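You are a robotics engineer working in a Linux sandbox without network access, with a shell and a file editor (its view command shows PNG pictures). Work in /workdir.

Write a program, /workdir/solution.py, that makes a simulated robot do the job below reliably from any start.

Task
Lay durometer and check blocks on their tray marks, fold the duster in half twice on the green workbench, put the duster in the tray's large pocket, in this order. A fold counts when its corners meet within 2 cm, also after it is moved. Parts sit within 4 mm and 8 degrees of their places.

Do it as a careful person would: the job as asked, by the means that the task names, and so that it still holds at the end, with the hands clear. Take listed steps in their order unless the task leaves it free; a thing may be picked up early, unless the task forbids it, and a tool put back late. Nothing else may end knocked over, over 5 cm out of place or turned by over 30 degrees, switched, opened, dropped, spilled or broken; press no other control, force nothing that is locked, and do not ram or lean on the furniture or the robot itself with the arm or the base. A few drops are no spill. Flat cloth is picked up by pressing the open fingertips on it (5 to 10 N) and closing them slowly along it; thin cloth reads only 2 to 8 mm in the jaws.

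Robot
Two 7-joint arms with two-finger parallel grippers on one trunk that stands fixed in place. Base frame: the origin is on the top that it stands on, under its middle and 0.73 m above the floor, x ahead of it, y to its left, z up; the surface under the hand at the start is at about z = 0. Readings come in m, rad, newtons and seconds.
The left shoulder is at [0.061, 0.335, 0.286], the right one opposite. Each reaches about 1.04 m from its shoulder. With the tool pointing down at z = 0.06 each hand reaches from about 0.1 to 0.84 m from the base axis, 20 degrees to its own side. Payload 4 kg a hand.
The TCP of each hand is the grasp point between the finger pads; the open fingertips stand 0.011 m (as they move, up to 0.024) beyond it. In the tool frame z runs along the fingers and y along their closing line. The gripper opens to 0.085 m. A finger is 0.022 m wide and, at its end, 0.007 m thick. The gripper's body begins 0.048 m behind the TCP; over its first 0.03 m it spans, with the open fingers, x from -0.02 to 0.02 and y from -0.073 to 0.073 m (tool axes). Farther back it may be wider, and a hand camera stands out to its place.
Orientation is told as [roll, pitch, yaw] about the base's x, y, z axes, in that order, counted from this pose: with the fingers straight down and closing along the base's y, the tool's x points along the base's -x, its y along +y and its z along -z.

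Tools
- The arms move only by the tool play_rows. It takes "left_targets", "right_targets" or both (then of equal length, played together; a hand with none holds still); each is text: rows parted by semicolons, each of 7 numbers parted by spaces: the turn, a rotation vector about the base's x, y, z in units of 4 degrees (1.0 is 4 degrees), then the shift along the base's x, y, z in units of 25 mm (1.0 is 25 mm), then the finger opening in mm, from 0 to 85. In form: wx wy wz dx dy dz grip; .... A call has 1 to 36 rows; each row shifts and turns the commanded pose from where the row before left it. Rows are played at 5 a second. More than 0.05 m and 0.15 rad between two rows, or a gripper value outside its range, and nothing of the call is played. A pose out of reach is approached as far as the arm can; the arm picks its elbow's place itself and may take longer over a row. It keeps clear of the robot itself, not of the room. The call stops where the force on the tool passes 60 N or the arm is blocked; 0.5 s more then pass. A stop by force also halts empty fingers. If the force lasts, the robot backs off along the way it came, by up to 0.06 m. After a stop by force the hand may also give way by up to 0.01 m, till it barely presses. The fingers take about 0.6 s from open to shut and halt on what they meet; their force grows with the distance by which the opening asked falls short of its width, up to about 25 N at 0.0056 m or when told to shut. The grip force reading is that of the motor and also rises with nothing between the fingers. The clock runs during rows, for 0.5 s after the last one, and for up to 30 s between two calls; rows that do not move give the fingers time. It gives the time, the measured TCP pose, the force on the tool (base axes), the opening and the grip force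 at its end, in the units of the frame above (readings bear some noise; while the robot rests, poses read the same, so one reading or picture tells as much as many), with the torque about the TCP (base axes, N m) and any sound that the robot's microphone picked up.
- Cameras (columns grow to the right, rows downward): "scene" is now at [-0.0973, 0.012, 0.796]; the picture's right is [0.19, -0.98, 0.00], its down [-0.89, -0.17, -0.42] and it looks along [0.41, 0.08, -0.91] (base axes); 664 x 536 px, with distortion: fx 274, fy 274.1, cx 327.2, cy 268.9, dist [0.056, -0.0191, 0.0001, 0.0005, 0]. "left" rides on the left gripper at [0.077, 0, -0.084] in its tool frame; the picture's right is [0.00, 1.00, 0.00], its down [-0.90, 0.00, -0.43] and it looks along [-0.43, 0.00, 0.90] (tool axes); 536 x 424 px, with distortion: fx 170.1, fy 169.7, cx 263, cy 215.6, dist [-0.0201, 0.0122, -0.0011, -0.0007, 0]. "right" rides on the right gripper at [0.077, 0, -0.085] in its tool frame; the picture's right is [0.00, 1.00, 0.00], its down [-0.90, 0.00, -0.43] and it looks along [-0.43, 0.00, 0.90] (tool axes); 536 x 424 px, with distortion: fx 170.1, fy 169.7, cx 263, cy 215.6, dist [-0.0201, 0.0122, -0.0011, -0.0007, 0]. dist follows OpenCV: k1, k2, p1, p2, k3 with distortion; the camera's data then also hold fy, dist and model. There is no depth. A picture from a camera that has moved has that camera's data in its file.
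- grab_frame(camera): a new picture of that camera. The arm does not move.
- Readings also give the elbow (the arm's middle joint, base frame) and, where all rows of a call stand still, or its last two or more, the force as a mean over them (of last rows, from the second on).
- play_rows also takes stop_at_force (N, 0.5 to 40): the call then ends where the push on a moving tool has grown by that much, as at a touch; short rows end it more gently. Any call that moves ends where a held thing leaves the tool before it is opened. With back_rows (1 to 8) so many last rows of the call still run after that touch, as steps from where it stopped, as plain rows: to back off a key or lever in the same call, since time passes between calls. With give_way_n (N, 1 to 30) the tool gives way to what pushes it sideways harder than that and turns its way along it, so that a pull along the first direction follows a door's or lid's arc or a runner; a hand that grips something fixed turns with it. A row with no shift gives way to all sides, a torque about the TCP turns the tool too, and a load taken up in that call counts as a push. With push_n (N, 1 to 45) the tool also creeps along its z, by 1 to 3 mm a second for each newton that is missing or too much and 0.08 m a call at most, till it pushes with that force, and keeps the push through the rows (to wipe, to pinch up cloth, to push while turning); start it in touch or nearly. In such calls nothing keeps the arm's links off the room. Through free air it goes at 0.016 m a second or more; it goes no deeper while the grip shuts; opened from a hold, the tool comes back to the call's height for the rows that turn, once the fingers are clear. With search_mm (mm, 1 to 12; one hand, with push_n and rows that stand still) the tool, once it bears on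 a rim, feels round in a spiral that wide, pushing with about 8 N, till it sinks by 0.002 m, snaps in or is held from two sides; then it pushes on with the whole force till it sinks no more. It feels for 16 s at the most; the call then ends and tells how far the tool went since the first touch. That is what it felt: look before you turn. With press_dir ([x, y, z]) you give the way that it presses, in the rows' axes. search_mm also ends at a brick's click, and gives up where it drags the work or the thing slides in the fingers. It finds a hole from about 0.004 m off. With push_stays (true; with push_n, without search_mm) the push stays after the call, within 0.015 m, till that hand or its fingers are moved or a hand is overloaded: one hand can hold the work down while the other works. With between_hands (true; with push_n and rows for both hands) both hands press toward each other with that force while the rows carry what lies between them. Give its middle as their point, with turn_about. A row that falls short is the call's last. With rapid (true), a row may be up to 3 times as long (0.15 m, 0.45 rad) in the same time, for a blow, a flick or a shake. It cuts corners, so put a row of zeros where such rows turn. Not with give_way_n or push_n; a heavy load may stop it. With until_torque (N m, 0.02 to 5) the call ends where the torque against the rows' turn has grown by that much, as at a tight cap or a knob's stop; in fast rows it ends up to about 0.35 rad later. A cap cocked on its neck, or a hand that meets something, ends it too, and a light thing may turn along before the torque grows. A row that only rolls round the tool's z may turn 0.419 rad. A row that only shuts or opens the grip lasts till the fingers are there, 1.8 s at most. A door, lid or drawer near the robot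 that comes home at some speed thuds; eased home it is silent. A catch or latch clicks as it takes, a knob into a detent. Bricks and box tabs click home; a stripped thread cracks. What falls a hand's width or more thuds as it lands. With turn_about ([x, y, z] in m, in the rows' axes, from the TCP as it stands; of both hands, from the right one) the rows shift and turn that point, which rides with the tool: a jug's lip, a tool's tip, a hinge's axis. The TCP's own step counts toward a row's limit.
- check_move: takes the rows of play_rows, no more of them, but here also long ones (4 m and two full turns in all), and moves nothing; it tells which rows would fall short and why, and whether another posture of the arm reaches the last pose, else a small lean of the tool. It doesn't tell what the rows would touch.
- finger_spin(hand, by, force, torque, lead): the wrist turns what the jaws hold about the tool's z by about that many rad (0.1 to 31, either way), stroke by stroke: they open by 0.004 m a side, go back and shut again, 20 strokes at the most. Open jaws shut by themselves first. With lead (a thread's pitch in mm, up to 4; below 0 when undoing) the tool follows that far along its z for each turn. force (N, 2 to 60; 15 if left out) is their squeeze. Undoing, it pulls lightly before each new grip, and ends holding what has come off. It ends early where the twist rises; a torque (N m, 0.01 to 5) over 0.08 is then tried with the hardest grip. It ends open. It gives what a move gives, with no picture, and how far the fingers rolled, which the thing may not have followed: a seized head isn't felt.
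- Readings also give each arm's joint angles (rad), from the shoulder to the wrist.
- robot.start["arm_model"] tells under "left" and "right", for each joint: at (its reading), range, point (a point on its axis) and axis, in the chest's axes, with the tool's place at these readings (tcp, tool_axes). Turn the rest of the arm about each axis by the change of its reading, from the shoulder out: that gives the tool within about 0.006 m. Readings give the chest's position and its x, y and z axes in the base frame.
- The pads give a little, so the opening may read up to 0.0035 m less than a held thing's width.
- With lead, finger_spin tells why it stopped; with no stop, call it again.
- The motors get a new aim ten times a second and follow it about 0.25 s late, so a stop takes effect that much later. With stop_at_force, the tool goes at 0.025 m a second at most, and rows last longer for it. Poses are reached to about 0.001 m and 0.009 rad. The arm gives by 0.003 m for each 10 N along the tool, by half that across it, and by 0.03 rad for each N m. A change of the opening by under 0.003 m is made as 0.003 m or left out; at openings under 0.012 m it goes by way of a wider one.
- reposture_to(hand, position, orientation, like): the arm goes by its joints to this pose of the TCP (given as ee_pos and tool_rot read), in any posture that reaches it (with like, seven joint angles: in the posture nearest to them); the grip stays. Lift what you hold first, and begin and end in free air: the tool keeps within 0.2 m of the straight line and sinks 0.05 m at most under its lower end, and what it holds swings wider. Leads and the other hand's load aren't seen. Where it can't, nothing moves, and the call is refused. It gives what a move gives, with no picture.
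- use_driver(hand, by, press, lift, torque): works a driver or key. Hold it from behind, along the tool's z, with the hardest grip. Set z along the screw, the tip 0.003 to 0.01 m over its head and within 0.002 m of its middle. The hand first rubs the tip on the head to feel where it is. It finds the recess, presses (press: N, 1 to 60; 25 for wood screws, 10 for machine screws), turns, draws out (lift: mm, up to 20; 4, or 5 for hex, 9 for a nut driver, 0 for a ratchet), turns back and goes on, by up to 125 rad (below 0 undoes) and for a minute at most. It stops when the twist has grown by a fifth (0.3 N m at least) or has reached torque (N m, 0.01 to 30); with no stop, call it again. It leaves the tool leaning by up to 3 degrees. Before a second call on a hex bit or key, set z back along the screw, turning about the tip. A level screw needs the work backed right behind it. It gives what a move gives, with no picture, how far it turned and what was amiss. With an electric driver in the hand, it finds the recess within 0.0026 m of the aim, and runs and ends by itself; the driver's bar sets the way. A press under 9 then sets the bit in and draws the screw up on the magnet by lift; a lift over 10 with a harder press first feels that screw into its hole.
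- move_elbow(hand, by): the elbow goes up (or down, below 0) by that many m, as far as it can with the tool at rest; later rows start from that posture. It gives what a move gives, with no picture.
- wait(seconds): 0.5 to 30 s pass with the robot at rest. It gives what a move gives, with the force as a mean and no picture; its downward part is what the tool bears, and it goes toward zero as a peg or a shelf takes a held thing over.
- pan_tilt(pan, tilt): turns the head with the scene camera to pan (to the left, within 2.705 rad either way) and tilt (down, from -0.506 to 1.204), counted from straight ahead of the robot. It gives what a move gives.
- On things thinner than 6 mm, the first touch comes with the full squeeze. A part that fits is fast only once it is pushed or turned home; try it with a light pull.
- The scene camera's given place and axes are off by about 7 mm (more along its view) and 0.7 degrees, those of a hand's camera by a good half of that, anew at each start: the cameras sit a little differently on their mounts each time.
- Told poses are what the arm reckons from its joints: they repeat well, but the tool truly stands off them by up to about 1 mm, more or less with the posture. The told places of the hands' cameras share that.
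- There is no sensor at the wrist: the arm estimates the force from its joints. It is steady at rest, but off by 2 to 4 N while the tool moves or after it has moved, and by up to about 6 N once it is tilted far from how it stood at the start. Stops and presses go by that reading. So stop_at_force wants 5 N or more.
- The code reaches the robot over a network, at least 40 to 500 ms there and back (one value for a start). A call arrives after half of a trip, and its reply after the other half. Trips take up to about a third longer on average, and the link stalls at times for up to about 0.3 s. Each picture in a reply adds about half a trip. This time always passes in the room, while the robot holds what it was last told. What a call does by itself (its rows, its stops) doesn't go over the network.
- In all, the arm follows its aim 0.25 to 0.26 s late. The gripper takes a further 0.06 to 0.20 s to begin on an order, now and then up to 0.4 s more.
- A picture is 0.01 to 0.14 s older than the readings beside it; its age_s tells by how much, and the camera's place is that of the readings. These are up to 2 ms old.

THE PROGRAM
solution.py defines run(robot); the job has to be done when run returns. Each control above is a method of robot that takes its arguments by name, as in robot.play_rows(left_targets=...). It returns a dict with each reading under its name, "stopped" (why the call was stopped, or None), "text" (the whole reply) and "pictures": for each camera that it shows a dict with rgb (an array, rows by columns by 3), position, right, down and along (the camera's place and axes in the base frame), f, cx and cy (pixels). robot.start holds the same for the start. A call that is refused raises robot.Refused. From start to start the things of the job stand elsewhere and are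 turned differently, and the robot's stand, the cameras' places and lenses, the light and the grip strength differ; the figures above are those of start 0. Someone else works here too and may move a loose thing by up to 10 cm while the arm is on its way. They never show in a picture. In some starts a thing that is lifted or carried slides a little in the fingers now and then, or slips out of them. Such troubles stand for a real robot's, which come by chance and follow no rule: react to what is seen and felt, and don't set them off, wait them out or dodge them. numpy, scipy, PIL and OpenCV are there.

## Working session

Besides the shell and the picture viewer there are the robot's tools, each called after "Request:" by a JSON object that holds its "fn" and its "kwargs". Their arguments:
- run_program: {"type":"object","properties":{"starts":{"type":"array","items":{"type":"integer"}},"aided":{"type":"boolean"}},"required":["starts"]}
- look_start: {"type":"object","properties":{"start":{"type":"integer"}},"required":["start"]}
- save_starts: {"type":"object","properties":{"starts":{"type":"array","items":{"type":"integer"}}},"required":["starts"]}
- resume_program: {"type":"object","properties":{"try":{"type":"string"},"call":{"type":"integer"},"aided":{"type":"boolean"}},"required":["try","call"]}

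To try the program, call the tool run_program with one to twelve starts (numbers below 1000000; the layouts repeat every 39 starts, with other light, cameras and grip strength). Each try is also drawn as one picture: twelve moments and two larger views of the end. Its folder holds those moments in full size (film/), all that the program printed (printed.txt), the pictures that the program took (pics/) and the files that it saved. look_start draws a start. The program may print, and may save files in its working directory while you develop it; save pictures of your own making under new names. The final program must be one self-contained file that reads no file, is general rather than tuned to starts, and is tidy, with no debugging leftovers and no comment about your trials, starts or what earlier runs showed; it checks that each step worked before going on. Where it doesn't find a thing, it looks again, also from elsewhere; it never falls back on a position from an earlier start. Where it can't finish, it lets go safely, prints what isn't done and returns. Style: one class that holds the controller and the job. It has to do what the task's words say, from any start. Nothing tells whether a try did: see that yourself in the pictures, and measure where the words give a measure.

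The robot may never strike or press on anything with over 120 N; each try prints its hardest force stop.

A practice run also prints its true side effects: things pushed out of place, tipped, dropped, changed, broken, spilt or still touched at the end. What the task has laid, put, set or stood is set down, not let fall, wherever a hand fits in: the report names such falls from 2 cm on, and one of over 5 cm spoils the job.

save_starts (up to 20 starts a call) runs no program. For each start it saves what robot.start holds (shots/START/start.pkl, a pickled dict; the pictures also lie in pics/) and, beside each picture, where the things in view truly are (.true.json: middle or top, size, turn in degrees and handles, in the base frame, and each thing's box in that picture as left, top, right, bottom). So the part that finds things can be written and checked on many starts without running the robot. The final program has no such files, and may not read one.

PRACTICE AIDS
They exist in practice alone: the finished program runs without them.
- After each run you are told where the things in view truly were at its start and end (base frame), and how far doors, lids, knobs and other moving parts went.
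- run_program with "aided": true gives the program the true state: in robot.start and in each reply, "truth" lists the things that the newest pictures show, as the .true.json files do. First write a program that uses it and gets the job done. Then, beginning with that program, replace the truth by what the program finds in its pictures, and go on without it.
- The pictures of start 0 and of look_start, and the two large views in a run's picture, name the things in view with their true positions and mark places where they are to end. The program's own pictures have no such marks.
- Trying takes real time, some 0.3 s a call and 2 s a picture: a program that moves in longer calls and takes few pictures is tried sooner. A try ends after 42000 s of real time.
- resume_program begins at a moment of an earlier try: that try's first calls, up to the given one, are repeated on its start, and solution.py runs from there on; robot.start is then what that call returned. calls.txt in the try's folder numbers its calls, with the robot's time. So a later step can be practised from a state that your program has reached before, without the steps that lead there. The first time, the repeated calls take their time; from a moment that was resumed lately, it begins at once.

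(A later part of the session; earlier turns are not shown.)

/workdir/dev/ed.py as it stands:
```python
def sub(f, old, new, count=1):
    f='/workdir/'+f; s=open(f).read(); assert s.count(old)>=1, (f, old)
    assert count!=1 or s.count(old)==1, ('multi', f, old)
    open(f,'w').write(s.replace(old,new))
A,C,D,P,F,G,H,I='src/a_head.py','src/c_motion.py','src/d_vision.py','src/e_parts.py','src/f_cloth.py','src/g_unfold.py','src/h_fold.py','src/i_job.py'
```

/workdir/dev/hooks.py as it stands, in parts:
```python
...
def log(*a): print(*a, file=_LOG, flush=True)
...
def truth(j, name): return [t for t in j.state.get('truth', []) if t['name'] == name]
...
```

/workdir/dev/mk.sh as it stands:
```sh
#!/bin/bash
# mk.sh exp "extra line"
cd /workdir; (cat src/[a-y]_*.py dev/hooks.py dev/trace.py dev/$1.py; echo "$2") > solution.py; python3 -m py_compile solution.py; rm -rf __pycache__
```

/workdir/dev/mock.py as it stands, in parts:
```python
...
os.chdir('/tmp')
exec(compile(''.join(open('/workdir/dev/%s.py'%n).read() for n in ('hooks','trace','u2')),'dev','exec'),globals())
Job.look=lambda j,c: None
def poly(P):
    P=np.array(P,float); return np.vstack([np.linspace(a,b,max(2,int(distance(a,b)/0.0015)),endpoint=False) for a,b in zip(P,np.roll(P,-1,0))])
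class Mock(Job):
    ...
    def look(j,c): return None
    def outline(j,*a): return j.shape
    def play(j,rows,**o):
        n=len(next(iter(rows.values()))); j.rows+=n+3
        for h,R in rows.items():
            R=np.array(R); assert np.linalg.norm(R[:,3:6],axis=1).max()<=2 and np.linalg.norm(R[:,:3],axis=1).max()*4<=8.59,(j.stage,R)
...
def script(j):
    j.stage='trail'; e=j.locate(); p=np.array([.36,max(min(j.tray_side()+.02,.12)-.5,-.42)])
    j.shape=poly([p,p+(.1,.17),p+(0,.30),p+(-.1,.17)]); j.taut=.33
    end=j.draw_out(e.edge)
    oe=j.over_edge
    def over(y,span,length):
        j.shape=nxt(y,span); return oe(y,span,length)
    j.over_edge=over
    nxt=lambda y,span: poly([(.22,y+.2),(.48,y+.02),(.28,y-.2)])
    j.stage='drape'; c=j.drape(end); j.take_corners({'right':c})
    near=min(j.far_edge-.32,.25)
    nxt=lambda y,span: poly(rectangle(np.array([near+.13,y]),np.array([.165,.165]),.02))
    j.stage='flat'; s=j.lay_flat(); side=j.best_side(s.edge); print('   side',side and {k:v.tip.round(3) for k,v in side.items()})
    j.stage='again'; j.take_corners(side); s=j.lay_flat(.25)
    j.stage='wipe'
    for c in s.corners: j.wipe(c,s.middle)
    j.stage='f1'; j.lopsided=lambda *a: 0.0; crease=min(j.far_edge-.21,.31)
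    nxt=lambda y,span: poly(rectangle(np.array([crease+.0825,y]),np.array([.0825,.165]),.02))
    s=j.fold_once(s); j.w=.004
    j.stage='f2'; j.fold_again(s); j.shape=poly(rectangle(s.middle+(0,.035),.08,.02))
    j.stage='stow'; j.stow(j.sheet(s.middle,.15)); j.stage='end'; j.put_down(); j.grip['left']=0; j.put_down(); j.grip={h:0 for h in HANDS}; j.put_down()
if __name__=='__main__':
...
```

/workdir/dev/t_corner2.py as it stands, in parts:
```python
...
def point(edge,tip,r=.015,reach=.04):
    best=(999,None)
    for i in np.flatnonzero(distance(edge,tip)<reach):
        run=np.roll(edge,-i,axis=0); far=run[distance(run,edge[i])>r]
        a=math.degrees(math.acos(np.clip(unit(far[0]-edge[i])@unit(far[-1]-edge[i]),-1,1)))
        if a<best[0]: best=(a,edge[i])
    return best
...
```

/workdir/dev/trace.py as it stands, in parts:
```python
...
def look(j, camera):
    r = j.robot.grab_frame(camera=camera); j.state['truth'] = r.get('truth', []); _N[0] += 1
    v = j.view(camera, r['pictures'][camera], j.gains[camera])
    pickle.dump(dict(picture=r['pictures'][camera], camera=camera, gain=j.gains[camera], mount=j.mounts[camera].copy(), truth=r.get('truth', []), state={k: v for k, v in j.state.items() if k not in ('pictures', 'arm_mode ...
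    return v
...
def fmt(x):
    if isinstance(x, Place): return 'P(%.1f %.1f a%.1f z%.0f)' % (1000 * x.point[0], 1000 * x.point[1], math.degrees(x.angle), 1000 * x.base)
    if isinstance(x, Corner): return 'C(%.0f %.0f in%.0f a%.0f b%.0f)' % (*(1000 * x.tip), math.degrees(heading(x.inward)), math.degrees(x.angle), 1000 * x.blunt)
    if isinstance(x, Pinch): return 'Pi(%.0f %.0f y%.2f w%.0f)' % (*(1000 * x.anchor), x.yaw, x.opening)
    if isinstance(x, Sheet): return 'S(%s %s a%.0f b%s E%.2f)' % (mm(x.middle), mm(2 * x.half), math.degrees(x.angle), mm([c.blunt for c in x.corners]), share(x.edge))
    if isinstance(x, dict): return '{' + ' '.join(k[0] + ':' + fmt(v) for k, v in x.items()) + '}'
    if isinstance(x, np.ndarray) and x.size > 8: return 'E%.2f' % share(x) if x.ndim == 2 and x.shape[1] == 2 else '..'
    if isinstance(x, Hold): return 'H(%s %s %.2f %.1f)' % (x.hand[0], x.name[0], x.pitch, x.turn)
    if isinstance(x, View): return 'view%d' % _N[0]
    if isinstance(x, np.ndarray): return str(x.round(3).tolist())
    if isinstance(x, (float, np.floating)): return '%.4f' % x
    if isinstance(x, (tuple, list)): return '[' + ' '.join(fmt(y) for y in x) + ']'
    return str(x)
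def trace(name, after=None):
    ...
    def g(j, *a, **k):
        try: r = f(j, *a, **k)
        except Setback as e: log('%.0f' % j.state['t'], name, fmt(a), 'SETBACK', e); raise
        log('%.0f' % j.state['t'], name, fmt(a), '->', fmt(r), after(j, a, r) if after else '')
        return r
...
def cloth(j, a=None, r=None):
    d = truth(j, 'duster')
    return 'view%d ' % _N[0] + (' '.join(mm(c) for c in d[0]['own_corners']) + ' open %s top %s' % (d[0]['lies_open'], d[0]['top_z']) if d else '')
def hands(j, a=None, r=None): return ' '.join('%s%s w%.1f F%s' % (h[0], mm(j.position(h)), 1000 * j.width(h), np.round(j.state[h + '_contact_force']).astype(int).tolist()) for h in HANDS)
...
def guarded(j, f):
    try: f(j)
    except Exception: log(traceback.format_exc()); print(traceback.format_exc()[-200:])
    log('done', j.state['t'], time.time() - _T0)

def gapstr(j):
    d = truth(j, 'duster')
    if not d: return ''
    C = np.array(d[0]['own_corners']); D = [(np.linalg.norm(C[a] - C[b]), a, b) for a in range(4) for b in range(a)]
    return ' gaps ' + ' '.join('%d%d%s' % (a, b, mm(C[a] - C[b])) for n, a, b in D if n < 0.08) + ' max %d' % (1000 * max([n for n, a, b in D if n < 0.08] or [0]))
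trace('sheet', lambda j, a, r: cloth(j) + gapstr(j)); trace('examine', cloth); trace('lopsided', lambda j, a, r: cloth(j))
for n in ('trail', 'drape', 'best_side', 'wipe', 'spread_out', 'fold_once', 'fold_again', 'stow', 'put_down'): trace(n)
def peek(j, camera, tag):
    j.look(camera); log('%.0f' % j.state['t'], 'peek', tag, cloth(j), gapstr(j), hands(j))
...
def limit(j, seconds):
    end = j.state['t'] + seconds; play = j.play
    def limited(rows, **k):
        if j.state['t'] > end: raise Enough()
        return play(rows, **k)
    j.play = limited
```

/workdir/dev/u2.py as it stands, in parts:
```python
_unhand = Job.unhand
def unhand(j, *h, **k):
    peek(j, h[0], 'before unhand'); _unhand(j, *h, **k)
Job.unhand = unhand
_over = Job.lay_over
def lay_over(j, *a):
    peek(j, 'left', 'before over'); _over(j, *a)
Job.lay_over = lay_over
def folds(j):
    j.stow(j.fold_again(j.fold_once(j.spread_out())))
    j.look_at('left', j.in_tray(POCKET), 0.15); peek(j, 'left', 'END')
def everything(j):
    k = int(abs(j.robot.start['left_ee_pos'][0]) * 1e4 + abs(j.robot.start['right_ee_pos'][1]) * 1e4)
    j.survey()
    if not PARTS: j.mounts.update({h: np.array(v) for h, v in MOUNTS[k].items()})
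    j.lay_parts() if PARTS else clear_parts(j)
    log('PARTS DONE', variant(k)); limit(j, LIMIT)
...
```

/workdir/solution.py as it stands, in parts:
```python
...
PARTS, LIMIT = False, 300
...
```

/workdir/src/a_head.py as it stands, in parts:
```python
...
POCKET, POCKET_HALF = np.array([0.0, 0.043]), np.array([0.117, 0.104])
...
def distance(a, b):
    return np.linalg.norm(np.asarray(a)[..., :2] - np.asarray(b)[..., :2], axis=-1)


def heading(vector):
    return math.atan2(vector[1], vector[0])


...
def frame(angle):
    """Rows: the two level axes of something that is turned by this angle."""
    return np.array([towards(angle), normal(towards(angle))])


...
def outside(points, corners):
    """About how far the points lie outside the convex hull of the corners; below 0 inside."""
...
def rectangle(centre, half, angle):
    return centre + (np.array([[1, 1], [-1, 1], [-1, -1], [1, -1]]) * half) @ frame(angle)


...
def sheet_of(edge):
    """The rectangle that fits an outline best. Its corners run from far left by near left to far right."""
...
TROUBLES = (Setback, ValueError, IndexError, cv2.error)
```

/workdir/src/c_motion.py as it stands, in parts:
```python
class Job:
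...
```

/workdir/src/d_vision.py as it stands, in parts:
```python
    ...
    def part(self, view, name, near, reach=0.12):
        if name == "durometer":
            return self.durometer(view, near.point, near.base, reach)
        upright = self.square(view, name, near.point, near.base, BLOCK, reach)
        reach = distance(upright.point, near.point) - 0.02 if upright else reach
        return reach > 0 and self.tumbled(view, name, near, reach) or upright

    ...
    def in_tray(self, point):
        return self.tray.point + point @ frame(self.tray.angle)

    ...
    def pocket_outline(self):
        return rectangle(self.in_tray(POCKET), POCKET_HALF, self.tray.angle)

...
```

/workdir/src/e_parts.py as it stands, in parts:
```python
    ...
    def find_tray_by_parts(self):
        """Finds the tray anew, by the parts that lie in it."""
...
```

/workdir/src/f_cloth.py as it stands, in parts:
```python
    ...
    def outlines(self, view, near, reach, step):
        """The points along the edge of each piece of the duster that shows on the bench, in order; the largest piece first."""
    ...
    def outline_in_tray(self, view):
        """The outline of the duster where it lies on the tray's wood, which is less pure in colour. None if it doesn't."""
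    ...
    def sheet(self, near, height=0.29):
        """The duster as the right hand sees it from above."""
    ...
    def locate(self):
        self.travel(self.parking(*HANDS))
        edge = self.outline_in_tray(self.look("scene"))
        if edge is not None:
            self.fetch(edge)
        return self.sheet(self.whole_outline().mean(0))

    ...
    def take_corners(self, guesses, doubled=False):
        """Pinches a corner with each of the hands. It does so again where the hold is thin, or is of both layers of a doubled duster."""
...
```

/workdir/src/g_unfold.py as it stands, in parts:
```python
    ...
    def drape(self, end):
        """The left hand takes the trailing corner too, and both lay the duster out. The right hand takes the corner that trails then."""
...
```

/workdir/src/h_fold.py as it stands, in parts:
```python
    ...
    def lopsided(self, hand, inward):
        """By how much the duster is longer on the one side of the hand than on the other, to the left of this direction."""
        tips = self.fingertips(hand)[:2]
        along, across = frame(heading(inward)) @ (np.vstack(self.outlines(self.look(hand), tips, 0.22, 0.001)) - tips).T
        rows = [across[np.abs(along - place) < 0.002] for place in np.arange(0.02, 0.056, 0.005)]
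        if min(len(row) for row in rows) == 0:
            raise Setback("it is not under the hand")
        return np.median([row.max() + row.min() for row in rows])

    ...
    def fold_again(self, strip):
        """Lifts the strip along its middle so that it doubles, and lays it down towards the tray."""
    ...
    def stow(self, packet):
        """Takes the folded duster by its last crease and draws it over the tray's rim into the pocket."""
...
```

View /workdir/v/a.png

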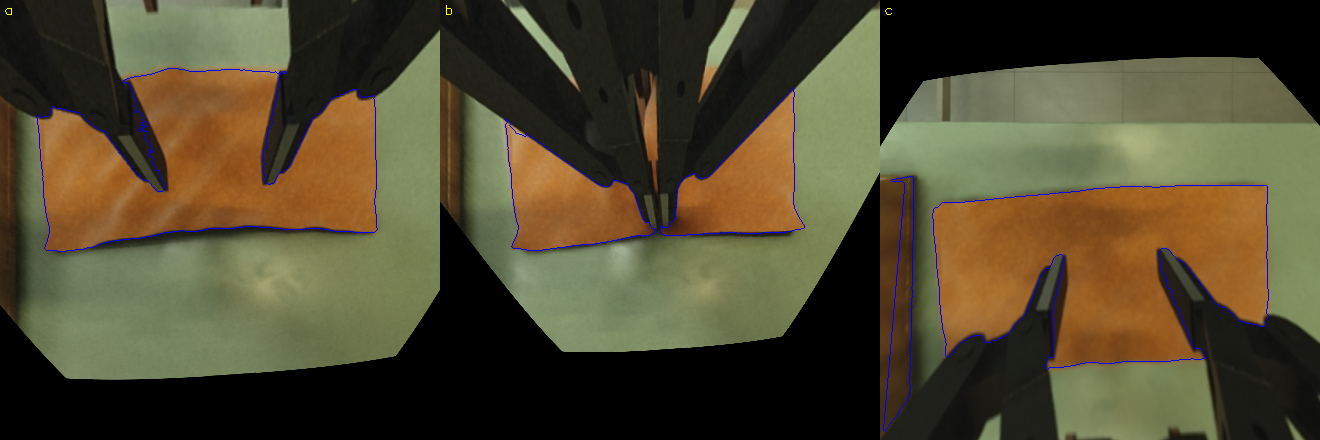

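```bash
cd /workdir/dev; python3 - <<'E'
from ed import *
sub(H,'''        along, across = frame(heading(inward)) @ (np.vstack(self.outlines(self.look(hand), tips, 0.22, 0.001)) - tips).T
''','''        edges = [edge for edge in self.outlines(self.look(hand), tips, 0.22, 0.001) if distance(edge, tips).min() < 0.1]
        along, across = frame(heading(inward)) @ (np.vstack(edges) - tips).T
''')
T='dev/trace.py'
sub(T,"'P(%.1f %.1f a%.1f z%.0f)' % (1000 * x.point[0], 1000 * x.point[1], math.degrees(x.angle), 1000 * x.base)","'P(%.1f %.1f a%.1f z%.0f%s)' % (1000 * x.point[0], 1000 * x.point[1], math.degrees(x.angle), 1000 * x.base, ' TIP%.2f' % x.shape.tipping if x.shape and x.shape.tipping else '')")
sub(T,"        except Setback as e: log(","        except TROUBLES as e: log(")
sub(T,"'SETBACK', e); raise","'SETBACK', e, '' if isinstance(e, Setback) else traceback.format_exc()); raise")
sub(T,"for n in ('trail', 'drape', 'best_side', 'wipe', 'spread_out', 'fold_once', 'fold_again', 'stow', 'put_down'): trace(n)","for n in ('trail', 'drape', 'best_side', 'wipe', 'spread_out', 'fold_once', 'fold_again', 'stow', 'put_down', 'fetch', 'hand_over', 'search', 'insert'): trace(n)\ntrace('find_tray_by_parts', lambda j, a, r: fmt(j.tray) + str([t['centre'] for t in truth(j, 'wooden kit tray')]))\ntrace('outline_in_tray', lambda j, a, r: cloth(j) + gapstr(j) + (' ' + fmt(sheet_of(r)) + ' out %.3f' % outside(r, j.pocket_outline()).max() if r is not None else ''))")
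open('/workdir/dev/u3.py','w').write('''_unhand = Job.unhand
def unhand(j, *h, **k):
    peek(j, h[0], 'before unhand'); _unhand(j, *h, **k)
Job.unhand = unhand
_away = Job.put_away
def put_away(j):
    log('PARTS DONE', j.state['t'], time.time() - _T0); limit(j, LIMIT); _away(j)
Job.put_away = put_away
_mv = Job.move
def mv(j, paths, **kw):
    r = _mv(j, paths, **kw)
    if kw.get('pressing') and kw.get('step') == 0.015: log('   wiped', hands(j))
    return r
Job.move = mv
def run(robot): guarded(Job(robot), lambda j: j.run())
''')
sub('dev/mock.py',"('hooks','trace','u2')","('hooks','trace','u3')")
sub('dev/mock.py',"c=j.drape(end); j.take_corners({'right':c})","j.drape(end)")
sub('dev/mock.py',"    def outline(j,*a): return j.shape\n","    def outline(j,*a): return j.shape\n    def outline_in_tray(j,*a): return poly(rectangle(j.in_tray(POCKET),.08,0)) if j.stage in('stow','fetch') else None\n    def part(j,v,n,near): return near\n")
sub('dev/mock.py',"    j.stage='f2'; j.fold_again(s); j.shape=poly(rectangle(s.middle+(0,.035),.08,.02))\n    j.stage='stow'; j.stow(j.sheet(s.middle,.15));","    j.stage='f2'; j.shape=poly(rectangle(s.middle+(0,.035),.08,.02)); j.fold_again(s); j.find_tray_by_parts()\n    j.stage='stow'; j.stow(j.sheet(s.middle,.15)); j.stage='fetch'; j.locate();")
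E
python3 mock.py; tail -5 /tmp/log.txt | cut -c1-200
```

```text
   side {'left': array([0.482, 0.138]), 'right': array([ 0.488, -0.192])}
0.17 0.133 t 255.8
    trail l:0.00/1.5 r:0.20/1.9 | drape l:0.00/1.4 r:0.00/1.1 | flat l:0.00/1.6 r:0.12/1.7 | again l:0.00/1.6 r:0.12/1.7 | wipe l:0.20/1.3 r:0.40/2.1 | f1 l:0.00/0.8 r:0.00/1.2 | f2 l:0.00/2.0 r:0.00/1.3 | stow r:0.00/1.2 l:0.08/1.1 | fetch l:0.02/1.3 r:0.00/1.3 | end l:0.00/2.5 r:0.00/2.7
   side {'left': array([0.542, 0.138]), 'right': array([ 0.548, -0.192])}
0.27 0.133 t 256.6
    trail l:0.00/1.5 r:0.20/1.7 | drape l:0.18/1.4 r:0.02/1.0 | flat l:0.22/1.6 r:0.16/1.7 | again l:0.22/1.6 r:0.16/1.7 | wipe l:0.10/1.1 r:0.26/1.9 | f1 l:0.00/0.9 r:0.00/1.2 | f2 l:0.00/2.0 r:0.00/1.2 | stow r:0.00/1.2 l:0.00/1.0 | fetch l:0.00/1.3 r:0.00/1.2 | end l:0.00/2.5 r:0.00/2.6
   side {'left': array([ 0.542, -0.017]), 'right': array([ 0.548, -0.347])}
0.27 -0.117 t 257.8
    trail l:0.00/1.5 r:0.10/1.5 | drape l:0.34/1.5 r:0.02/1.3 | flat l:0.42/1.5 r:0.22/2.0 | again l:0.42/1.4 r:0.22/2.0 | wipe l:0.00/1.3 r:0.40/1.4 | f1 l:0.16/0.7 r:0.06/1.2 | f2 l:0.00/1.8 r:0.00/0.9 | stow r:0.00/0.9 l:0.00/1.3 | fetch l:0.06/1.5 r:0.00/0.9 | end l:0.00/2.9 r:0.00/1.8
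   side {'left': array([ 0.482, -0.017]), 'right': array([ 0.488, -0.347])}
0.17 -0.117 t 258.4
    trail l:0.00/1.5 r:0.10/1.5 | drape l:0.10/1.6 r:0.02/1.4 | flat l:0.18/1.6 r:0.44/2.0 | again l:0.18/1.3 r:0.44/2.0 | wipe l:0.00/1.5 r:0.60/1.5 | f1 l:0.00/0.6 r:0.08/1.2 | f2 l:0.00/1.8 r:0.00/1.0 | stow r:0.00/0.9 l:0.06/1.4 | fetch l:0.06/1.5 r:0.00/1.0 | end l:0.00/2.9 r:0.00/1.9
   side {'left': array([ 0.532, -0.067]), 'right': array([ 0.538, -0.397])}
0.22 -0.167 t 258.0
    trail l:0.00/1.5 r:0.08/1.5 | drape l:0.30/1.5 r:0.00/1.4 | flat l:0.38/1.5 r:0.26/2.1 | again l:0.38/1.3 r:0.26/2.1 | wipe l:0.00/1.4 r:0.36/1.2 | f1 l:0.12/0.6 r:0.04/1.4 | f2 l:0.14/1.7 r:0.00/0.8 | stow r:0.00/0.7 l:0.00/1.4 | fetch l:0.18/1.5 r:0.00/0.8 | end l:0.04/2.9 r:0.00/1.5
0 peek before unhand view0   l(420 440 220) w4.0 F[0, 0, 0] r(330 -600 220) w50.0 F[0, 0, 0]
0 peek before unhand view0   l(320 -235 44) w4.0 F[0, 0, 0] r(330 -600 220) w50.0 F[0, 0, 0]
0 put_down [] -> None 
0 peek before unhand view0   l(320 -115 44) w4.0 F[0, 0, 0] r(320 -355 44) w4.0 F[0, 0, 0]
0 put_down [] -> None 
```

```bash
cd /workdir; dev/mk.sh u3 "LIMIT = 400"
```

```text
(no output)
```

Request:
{"fn": "run_program", "kwargs": {"starts": [11,36,39,40,43,46,48,54,55,56,57,58], "aided": true}}

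```text
start 11: the program ran to its end; ended at 590 s after 319 calls; force stops 0; side effects: none; picture: runs/046_start11/film.png
truly, at the start (base frame, m): dial durometer middle [0.498, -0.263, 0.012], turned 50.0 degrees; check block middle [0.429, -0.135, 0.01], turned 69.0 degrees; check block middle [0.326, -0.348, 0.01], turned -13.0 degrees; check block middle [0.247, -0.256, 0.01], turned 39.0 degrees; duster middle [0.305, 0.073, 0.02], its own corners [[0.397, 0.071, 0.02], [0.321, 0.151, 0.001], [0.262, 0.2, 0.003], [0.303, -0.025, 0.001]], 30% lying open; green workbench top [0.22, 0.132, 0.0], turned 90.0 degrees; tray's large pocket top [0.317, 0.395, 0.008], turned 90.0 degrees; wooden kit tray middle [0.36, 0.395, 0.015], turned 90.0 degrees
truly, at the end (base frame, m): dial durometer middle [0.468, 0.339, 0.023], turned 89.0 degrees; check block middle [0.467, 0.416, 0.021], turned 90.0 degrees; check block middle [0.468, 0.453, 0.021], turned 90.0 degrees; duster middle [0.423, -0.018, 0.003], its own corners [[0.512, 0.14, 0.007], [0.495, -0.188, 0.007], [0.5, -0.173, 0.001], [0.479, 0.143, 0.003]], 51% lying open; green workbench top [0.22, 0.132, 0.0], turned 90.0 degrees; tray's large pocket top [0.317, 0.395, 0.008], turned 90.0 degrees; wooden kit tray middle [0.36, 0.395, 0.015], turned 90.0 degrees
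truly, parts that move: stapler arm turns from 0 (shut) to 9 (open) degrees: -0 at the start, -0 to -0 on the way, -0 at the end
red: it is not in the fingers
duster: it was not pinched along its middle
 hand in paths)
           ~~~~~~~~~^^^^^^^^^^^^^^^^^
  File "solution.py", line 1613, in limited
    if j.state['t'] > end: raise Enough()
                           ^^^^^^^^^^^^^^
<run_path>.Enough

start 36: the program ran to its end; ended at 525 s after 280 calls; force stops 0; side effects: none; picture: runs/046_start36/film.png
truly, at the start (base frame, m): dial durometer middle [0.44, -0.649, 0.012], turned -4.0 degrees; check block middle [0.185, -0.476, 0.01], turned -151.0 degrees; check block middle [0.47, -0.423, 0.01], turned -166.0 degrees; check block middle [0.394, -0.47, 0.01], turned -53.0 degrees; duster middle [0.351, -0.303, 0.02], its own corners [[0.441, -0.325, 0.016], [0.369, -0.231, 0.001], [0.379, -0.225, 0.001], [0.301, -0.401, 0.001]], 24% lying open; green workbench top [0.22, -0.167, 0.0], turned 90.0 degrees; tray's large pocket top [0.317, 0.095, 0.008], turned 90.0 degrees; wooden kit tray middle [0.36, 0.095, 0.015], turned 90.0 degrees
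truly, at the end (base frame, m): dial durometer middle [0.467, 0.039, 0.023], turned 89.0 degrees; check block middle [0.467, 0.114, 0.021], turned 90.0 degrees; check block middle [0.466, 0.152, 0.021], turned 90.0 degrees; check block middle [0.467, 0.191, 0.021], turned 90.0 degrees; duster middle [0.319, 0.099, 0.011], its own corners [[0.41, 0.027, 0.009], [0.388, 0.028, 0.016], [0.394, 0.02, 0.015], [0.406, 0.026, 0.011]], 27% lying open; green workbench top [0.22, -0.167, 0.0], turned 90.0 degrees; tray's large pocket top [0.317, 0.095, 0.008], turned 90.0 degrees; wooden kit tray middle [0.36, 0.095, 0.015], turned 90.0 degrees
truly, parts that move: stapler arm turns from 0 (shut) to 9 (open) degrees: -0 at the start, -0 to -0 on the way, -0 at the end
yellow: it is not in the fingers
red: it is not in the fingers

start 39: the program ran to its end; ended at 442 s after 257 calls; force stops 0; side effects: none; picture: runs/046_start39/film.png
truly, at the start (base frame, m): dial durometer middle [0.496, -0.39, 0.012], turned -127.0 degrees; check block middle [0.186, -0.348, 0.01], turned -147.0 degrees; check block middle [0.278, -0.361, 0.01], turned -57.0 degrees; check block middle [0.503, -0.263, 0.01], turned 106.0 degrees; duster middle [0.424, -0.053, 0.02], its own corners [[0.507, -0.083, 0.021], [0.476, 0.027, 0.001], [0.422, -0.005, 0.033], [0.398, -0.152, 0.001]], 25% lying open; green workbench top [0.27, 0.083, 0.0], turned 90.0 degrees; tray's large pocket top [0.367, 0.345, 0.008], turned 90.0 degrees; wooden kit tray middle [0.41, 0.345, 0.015], turned 90.0 degrees
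truly, at the end (base frame, m): dial durometer middle [0.517, 0.289, 0.023], turned 90.0 degrees; check block middle [0.516, 0.365, 0.021], turned 90.0 degrees; check block middle [0.517, 0.404, 0.021], turned 90.0 degrees; check block middle [0.516, 0.441, 0.021], turned 90.0 degrees; duster middle [0.37, 0.347, 0.011], its own corners [[0.45, 0.27, 0.009], [0.438, 0.266, 0.01], [0.439, 0.265, 0.009], [0.451, 0.277, 0.017]], 27% lying open; green workbench top [0.27, 0.083, 0.0], turned 90.0 degrees; tray's large pocket top [0.367, 0.345, 0.008], turned 90.0 degrees; wooden kit tray middle [0.41, 0.345, 0.015], turned 90.0 degrees
truly, parts that move: stapler arm turns from 0 (shut) to 9 (open) degrees: -0 at the start, -0 to -0 on the way, -0 at the end
durometer: it is not in the fingers
durometer: it is not in the fingers
blue: it is not in the fingers

start 40: the program ran to its end; ended at 303 s after 195 calls; force stops 1, the hardest at 61 N; side effects: none; picture: runs/046_start40/film.png
truly, at the start (base frame, m): dial durometer middle [0.224, -0.268, 0.012], turned -125.0 degrees; check block middle [0.483, -0.281, 0.01], turned 13.0 degrees; check block middle [0.556, -0.268, 0.01], turned -35.0 degrees; check block middle [0.372, -0.202, 0.01], turned 148.0 degrees; duster middle [0.405, -0.043, 0.018], its own corners [[0.502, -0.046, 0.021], [0.406, 0.041, 0.001], [0.3, 0.073, 0.001], [0.411, -0.181, 0.001]], 36% lying open; green workbench top [0.27, 0.083, 0.0], turned 90.0 degrees; tray's large pocket top [0.367, 0.345, 0.008], turned 90.0 degrees; wooden kit tray middle [0.41, 0.345, 0.015], turned 90.0 degrees
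truly, at the end (base frame, m): dial durometer middle [0.517, 0.289, 0.023], turned 89.0 degrees; check block middle [0.545, 0.296, 0.036], turned 71.0 degrees; check block middle [0.556, -0.268, 0.01], turned -35.0 degrees; check block middle [0.372, -0.202, 0.01], turned 148.0 degrees; duster middle [0.405, -0.043, 0.018], its own corners [[0.502, -0.046, 0.021], [0.406, 0.041, 0.001], [0.3, 0.073, 0.001], [0.411, -0.181, 0.001]], 36% lying open; green workbench top [0.27, 0.083, 0.0], turned 90.0 degrees; tray's large pocket top [0.367, 0.345, 0.008], turned 90.0 degrees; wooden kit tray middle [0.41, 0.345, 0.015], turned 90.0 degrees
truly, parts that move: stapler arm turns from 0 (shut) to 9 (open) degrees: -0 at the start, -0 to -0 on the way, -0 at the end
durometer: it is not in the fingers
yellow: the hand did not get there
yellow: the fingers met something
yellow: the fingers met something
yellow: the fingers met something
yellow: the fingers met something
yellow: the fingers met something
yellow: the fingers met something
yellow: the fingers met something
yellow: the fingers met something
yellow: the fingers met something
yellow: the fingers met something
yellow: the fingers met something
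yellow: the fingers met something
yellow: the fingers met something
yellow: the fingers met something
Not done: laying the parts on their marks; folding the duster and putting it into the pocket (the yellow is not on its mark)

start 43: the program ran to its end; ended at 461 s after 320 calls; force stops 0; side effects: none; picture: runs/046_start43/film.png
truly, at the start (base frame, m): dial durometer middle [0.403, -0.268, 0.012], turned 8.0 degrees; check block middle [0.3, -0.376, 0.01], turned -178.0 degrees; check block middle [0.396, -0.467, 0.01], turned -98.0 degrees; check block middle [0.167, -0.357, 0.01], turned 100.0 degrees; duster middle [0.303, -0.104, 0.02], its own corners [[0.389, -0.113, 0.023], [0.359, -0.02, 0.017], [0.257, 0.027, 0.002], [0.288, -0.201, 0.001]], 32% lying open; green workbench top [0.17, -0.017, 0.0], turned 90.0 degrees; tray's large pocket top [0.267, 0.245, 0.008], turned 90.0 degrees; wooden kit tray middle [0.31, 0.245, 0.015], turned 90.0 degrees
truly, at the end (base frame, m): dial durometer middle [0.431, 0.031, 0.012], turned 30.0 degrees; check block middle [0.3, -0.376, 0.01], turned -178.0 degrees; check block middle [0.396, -0.467, 0.01], turned -98.0 degrees; check block middle [0.167, -0.357, 0.01], turned 100.0 degrees; duster middle [0.303, -0.104, 0.02], its own corners [[0.389, -0.113, 0.023], [0.359, -0.02, 0.017], [0.257, 0.027, 0.002], [0.288, -0.201, 0.001]], 32% lying open; green workbench top [0.17, -0.017, 0.0], turned 90.0 degrees; tray's large pocket top [0.267, 0.245, 0.008], turned 90.0 degrees; wooden kit tray middle [0.31, 0.245, 0.015], turned 90.0 degrees
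durometer: it was lost from sight
durometer: it was not found
durometer: it was lost from sight
durometer: it was not found
durometer: it was lost from sight
durometer: it was lost from sight
durometer: it was not found
durometer: it was lost from sight
durometer: it was lost from sight
durometer: it was lost from sight
durometer: it was not found
durometer: it was lost from sight
durometer: it was not found
Not done: laying the parts on their marks; folding the duster and putting it into the pocket (the durometer is not on its mark)

start 46: the program ran to its end; ended at 659 s after 369 calls; force stops 0; side effects: hk cloth is still touched; picture: runs/046_start46/film.png
truly, at the start (base frame, m): dial durometer middle [0.422, -0.378, 0.012], turned -93.0 degrees; check block middle [0.534, -0.198, 0.01], turned 164.0 degrees; check block middle [0.218, -0.328, 0.01], turned 52.0 degrees; check block middle [0.478, -0.198, 0.01], turned -149.0 degrees; duster middle [0.397, -0.001, 0.017], its own corners [[0.485, -0.051, 0.027], [0.494, 0.058, 0.018], [0.374, 0.154, 0.001], [0.355, -0.081, 0.001]], 36% lying open; green workbench top [0.27, 0.083, 0.0], turned 90.0 degrees; tray's large pocket top [0.367, 0.345, 0.008], turned 90.0 degrees; wooden kit tray middle [0.41, 0.345, 0.015], turned 90.0 degrees
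truly, at the end (base frame, m): dial durometer middle [0.517, 0.29, 0.023], turned 89.0 degrees; check block middle [0.517, 0.366, 0.021], turned 90.0 degrees; check block middle [0.517, 0.404, 0.021], turned 90.0 degrees; check block middle [0.516, 0.441, 0.021], turned 90.0 degrees; duster middle [0.421, -0.037, 0.308], its own corners [[0.43, 0.128, 0.221], [0.479, -0.185, 0.253], [0.472, -0.204, 0.286], [0.404, 0.092, 0.242]], 14% lying open; green workbench top [0.27, 0.083, 0.0], turned 90.0 degrees; tray's large pocket top [0.367, 0.345, 0.008], turned 90.0 degrees; wooden kit tray middle [0.41, 0.345, 0.015], turned 90.0 degrees
truly, parts that move: stapler arm turns from 0 (shut) to 9 (open) degrees: -0 at the start, -0 to -0 on the way, -0 at the end
durometer: it is not in the fingers
durometer: it is not in the fingers
red: it is not in the fingers
duster: its corners do not meet
 hand in paths)
           ~~~~~~~~~^^^^^^^^^^^^^^^^^
  File "solution.py", line 1613, in limited
    if j.state['t'] > end: raise Enough()
                           ^^^^^^^^^^^^^^
<run_path>.Enough

start 48: the program ran to its end; ended at 599 s after 320 calls; force stops 0; side effects: none; picture: runs/046_start48/film.png
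truly, at the start (base frame, m): dial durometer middle [0.375, -0.397, 0.012], turned 25.0 degrees; check block middle [0.139, -0.3, 0.01], turned -72.0 degrees; check block middle [0.428, -0.229, 0.01], turned 89.0 degrees; check block middle [0.355, -0.21, 0.01], turned -7.0 degrees; duster middle [0.274, 0.012, 0.019], its own corners [[0.351, -0.032, 0.028], [0.296, 0.082, 0.001], [0.253, 0.142, 0.006], [0.263, -0.067, 0.001]], 30% lying open; green workbench top [0.17, 0.083, 0.0], turned 90.0 degrees; tray's large pocket top [0.267, 0.345, 0.008], turned 90.0 degrees; wooden kit tray middle [0.31, 0.345, 0.015], turned 90.0 degrees
truly, at the end (base frame, m): dial durometer middle [0.42, 0.291, 0.023], turned 89.0 degrees; check block middle [0.42, 0.367, 0.021], turned 90.0 degrees; check block middle [0.42, 0.405, 0.021], turned 90.0 degrees; check block middle [0.42, 0.442, 0.021], turned 90.0 degrees; duster middle [0.271, 0.351, 0.011], its own corners [[0.357, 0.3, 0.013], [0.351, 0.27, 0.02], [0.331, 0.252, 0.023], [0.353, 0.291, 0.017]], 27% lying open; green workbench top [0.17, 0.083, 0.0], turned 90.0 degrees; tray's large pocket top [0.27, 0.347, 0.008], turned 90.0 degrees; wooden kit tray middle [0.313, 0.347, 0.015], turned 90.0 degrees
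truly, parts that move: stapler arm turns from 0 (shut) to 9 (open) degrees: -0 at the start, -0 to -0 on the way, -0 at the end
yellow: it is not in the fingers
yellow: it is not in the fingers
yellow: it is not in the fingers
yellow: it does not go into its recess
blue: it is not in the fingers
the right arm keeps its posture: it found no way there; nothing moved

start 54: the program ran to its end; ended at 621 s after 308 calls; force stops 0; side effects: hk cloth is still touched; picture: runs/046_start54/film.png
truly, at the start (base frame, m): dial durometer middle [0.409, -0.506, 0.012], turned -15.0 degrees; check block middle [0.25, -0.514, 0.01], turned 33.0 degrees; check block middle [0.221, -0.438, 0.01], turned 64.0 degrees; check block middle [0.505, -0.559, 0.01], turned -65.0 degrees; duster middle [0.325, -0.139, 0.021], its own corners [[0.411, -0.173, 0.022], [0.357, -0.067, 0.001], [0.351, -0.078, 0.04], [0.309, -0.235, 0.001]], 24% lying open; green workbench top [0.22, -0.067, 0.0], turned 90.0 degrees; tray's large pocket top [0.317, 0.195, 0.008], turned 90.0 degrees; wooden kit tray middle [0.36, 0.195, 0.015], turned 90.0 degrees
truly, at the end (base frame, m): dial durometer middle [0.468, 0.141, 0.023], turned 90.0 degrees; check block middle [0.467, 0.215, 0.021], turned 90.0 degrees; check block middle [0.467, 0.254, 0.021], turned 90.0 degrees; check block middle [0.466, 0.291, 0.021], turned 90.0 degrees; duster middle [0.413, -0.145, 0.004], its own corners [[0.468, -0.296, 0.001], [0.509, -0.009, 0.001], [0.507, -0.027, 0.004], [0.441, -0.293, 0.01]], 42% lying open; green workbench top [0.22, -0.067, 0.0], turned 90.0 degrees; tray's large pocket top [0.317, 0.195, 0.008], turned 90.0 degrees; wooden kit tray middle [0.36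, 0.195, 0.015], turned 90.0 degrees
truly, parts that move: stapler arm turns from 0 (shut) to 9 (open) degrees: -0 at the start, -0 to -0 on the way, -0 at the end
 hand in paths)
           ~~~~~~~~~^^^^^^^^^^^^^^^^^
  File "solution.py", line 1613, in limited
    if j.state['t'] > end: raise Enough()
                           ^^^^^^^^^^^^^^
<run_path>.Enough

start 55: the program ran to its end; ended at 420 s after 268 calls; force stops 0; side effects: none; picture: runs/046_start55/film.png
truly, at the start (base frame, m): dial durometer middle [0.479, -0.152, 0.012], turned -123.0 degrees; check block middle [0.438, -0.333, 0.01], turned 144.0 degrees; check block middle [0.304, -0.264, 0.01], turned 24.0 degrees; check block middle [0.152, -0.265, 0.01], turned -49.0 degrees; duster middle [0.359, -0.047, 0.021], its own corners [[0.448, -0.062, 0.024], [0.357, 0.031, 0.001], [0.38, 0.03, 0.038], [0.35, -0.183, 0.001]], 25% lying open; green workbench top [0.22, 0.033, 0.0], turned 90.0 degrees; tray's large pocket top [0.317, 0.295, 0.008], turned 90.0 degrees; wooden kit tray middle [0.36, 0.295, 0.015], turned 90.0 degrees
truly, at the end (base frame, m): dial durometer middle [0.467, 0.24, 0.023], turned 90.0 degrees; check block middle [0.467, 0.316, 0.021], turned 90.0 degrees; check block middle [0.467, 0.354, 0.021], turned 90.0 degrees; check block middle [0.403, 0.32, 0.025], turned 58.0 degrees; duster middle [0.357, -0.046, 0.02], its own corners [[0.447, -0.062, 0.024], [0.356, 0.031, 0.001], [0.365, 0.027, 0.022], [0.35, -0.183, 0.001]], 27% lying open; green workbench top [0.22, 0.033, 0.0], turned 90.0 degrees; tray's large pocket top [0.317, 0.295, 0.008], turned 90.0 degrees; wooden kit tray middle [0.36, 0.295, 0.015], turned 90.0 degrees
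truly, parts that move: stapler arm turns from 0 (shut) to 9 (open) degrees: -0 at the start, -0 to -0 on the way, -0 at the end
yellow: it is not in the fingers
blue: it is not in the fingers
blue: it is not in the fingers
blue: the fingers met something
blue: the fingers met something
blue: the fingers met something
blue: the fingers met something
blue: the fingers met something
blue: the fingers met something
blue: the fingers met something
blue: the fingers met something
blue: the fingers met something
blue: the fingers met something
blue: the fingers met something
Not done: laying the parts on their marks; folding the duster and putting it into the pocket (the blue is not on its mark)

start 56: the program ran to its end; ended at 473 s after 259 calls; force stops 0; side effects: none; picture: runs/046_start56/film.png
truly, at the start (base frame, m): dial durometer middle [0.463, -0.251, 0.012], turned 47.0 degrees; check block middle [0.517, -0.344, 0.01], turned 123.0 degrees; check block middle [0.292, -0.38, 0.01], turned 60.0 degrees; check block middle [0.508, -0.102, 0.01], turned -38.0 degrees; duster middle [0.309, 0.024, 0.023], its own corners [[0.399, 0.01, 0.016], [0.309, 0.097, 0.001], [0.349, 0.107, 0.034], [0.309, -0.085, 0.001]], 20% lying open; green workbench top [0.27, 0.133, 0.0], turned 90.0 degrees; tray's large pocket top [0.367, 0.395, 0.008], turned 90.0 degrees; wooden kit tray middle [0.41, 0.395, 0.015], turned 90.0 degrees
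truly, at the end (base frame, m): dial durometer middle [0.517, 0.34, 0.023], turned 89.0 degrees; check block middle [0.517, 0.415, 0.021], turned 90.0 degrees; check block middle [0.517, 0.453, 0.021], turned 90.0 degrees; check block middle [0.517, 0.492, 0.021], turned 90.0 degrees; duster middle [0.375, 0.398, 0.012], its own corners [[0.46, 0.319, 0.013], [0.437, 0.309, 0.009], [0.447, 0.321, 0.009], [0.472, 0.363, 0.018]], 28% lying open; green workbench top [0.27, 0.133, 0.0], turned 90.0 degrees; tray's large pocket top [0.367, 0.395, 0.008], turned 90.0 degrees; wooden kit tray middle [0.41, 0.395, 0.015], turned 90.0 degrees
truly, parts that move: stapler arm turns from 0 (shut) to 9 (open) degrees: -0 at the start, -0 to -0 on the way, -0 at the end

start 57: the program ran to its end; ended at 420 s after 230 calls; force stops 0; side effects: none; picture: runs/046_start57/film.png
truly, at the start (base frame, m): dial durometer middle [0.324, -0.291, 0.012], turned -152.0 degrees; check block middle [0.173, -0.321, 0.01], turned -92.0 degrees; check block middle [0.487, -0.173, 0.01], turned -73.0 degrees; check block middle [0.303, -0.453, 0.01], turned -36.0 degrees; duster middle [0.347, -0.074, 0.019], its own corners [[0.42, -0.113, 0.032], [0.432, -0.019, 0.013], [0.375, -0.006, 0.024], [0.313, -0.164, 0.001]], 27% lying open; green workbench top [0.22, -0.017, 0.0], turned 90.0 degrees; tray's large pocket top [0.317, 0.245, 0.008], turned 90.0 degrees; wooden kit tray middle [0.36, 0.245, 0.015], turned 90.0 degrees
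truly, at the end (base frame, m): dial durometer middle [0.468, 0.19, 0.023], turned 90.0 degrees; check block middle [0.467, 0.265, 0.021], turned 90.0 degrees; check block middle [0.467, 0.302, 0.021], turned 90.0 degrees; check block middle [0.467, 0.34, 0.021], turned 91.0 degrees; duster middle [0.327, 0.248, 0.011], its own corners [[0.422, 0.199, 0.009], [0.396, 0.158, 0.009], [0.399, 0.161, 0.01], [0.397, 0.165, 0.017]], 28% lying open; green workbench top [0.22, -0.017, 0.0], turned 90.0 degrees; tray's large pocket top [0.317, 0.245, 0.008], turned 90.0 degrees; wooden kit tray middle [0.36, 0.245, 0.015], turned 90.0 degrees
truly, parts that move: stapler arm turns from 0 (shut) to 9 (open) degrees: -0 at the start, -0 to -0 on the way, -0 at the end
yellow: the hand does not get to it
yellow: the hand does not get to it
yellow: the hand did not get there

start 58: the program ran to its end; ended at 773 s after 438 calls; force stops 0; side effects: none; picture: runs/046_start58/film.png
truly, at the start (base frame, m): dial durometer middle [0.439, -0.252, 0.012], turned 132.0 degrees; check block middle [0.458, -0.131, 0.01], turned 39.0 degrees; check block middle [0.434, -0.353, 0.01], turned -68.0 degrees; check block middle [0.311, -0.282, 0.01], turned 52.0 degrees; duster middle [0.263, -0.015, 0.021], its own corners [[0.334, -0.056, 0.029], [0.305, 0.046, 0.001], [0.306, 0.067, 0.001], [0.232, -0.103, 0.001]], 22% lying open; green workbench top [0.22, 0.083, 0.0], turned 90.0 degrees; tray's large pocket top [0.317, 0.345, 0.008], turned 90.0 degrees; wooden kit tray middle [0.36, 0.345, 0.015], turned 90.0 degrees
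truly, at the end (base frame, m): dial durometer middle [0.444, -0.081, 0.024], turned 114.0 degrees; check block middle [0.459, -0.132, 0.01], turned 41.0 degrees; check block middle [0.434, -0.353, 0.01], turned -68.0 degrees; check block middle [0.311, -0.282, 0.01], turned 52.0 degrees; duster middle [0.263, -0.015, 0.021], its own corners [[0.334, -0.056, 0.029], [0.305, 0.046, 0.001], [0.306, 0.067, 0.001], [0.232, -0.103, 0.001]], 22% lying open; green workbench top [0.22, 0.083, 0.0], turned 90.0 degrees; tray's large pocket top [0.317, 0.345, 0.008], turned 90.0 degrees; wooden kit tray middle [0.36, 0.345, 0.015], turned 90.0 degrees
durometer: it is not in the fingers
durometer: it was not found
durometer: it was not found
durometer: it was not found
durometer: it was not found
durometer: it was not found
durometer: it was not found
durometer: it was not found
durometer: it was not found
durometer: it was not found
durometer: it was not found
durometer: it was not found
durometer: it was not found
durometer: it was not found
durometer: it was not found
durometer: it was not found
Not done: laying the parts on their marks; folding the duster and putting it into the pocket (the durometer is not on its mark)
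```

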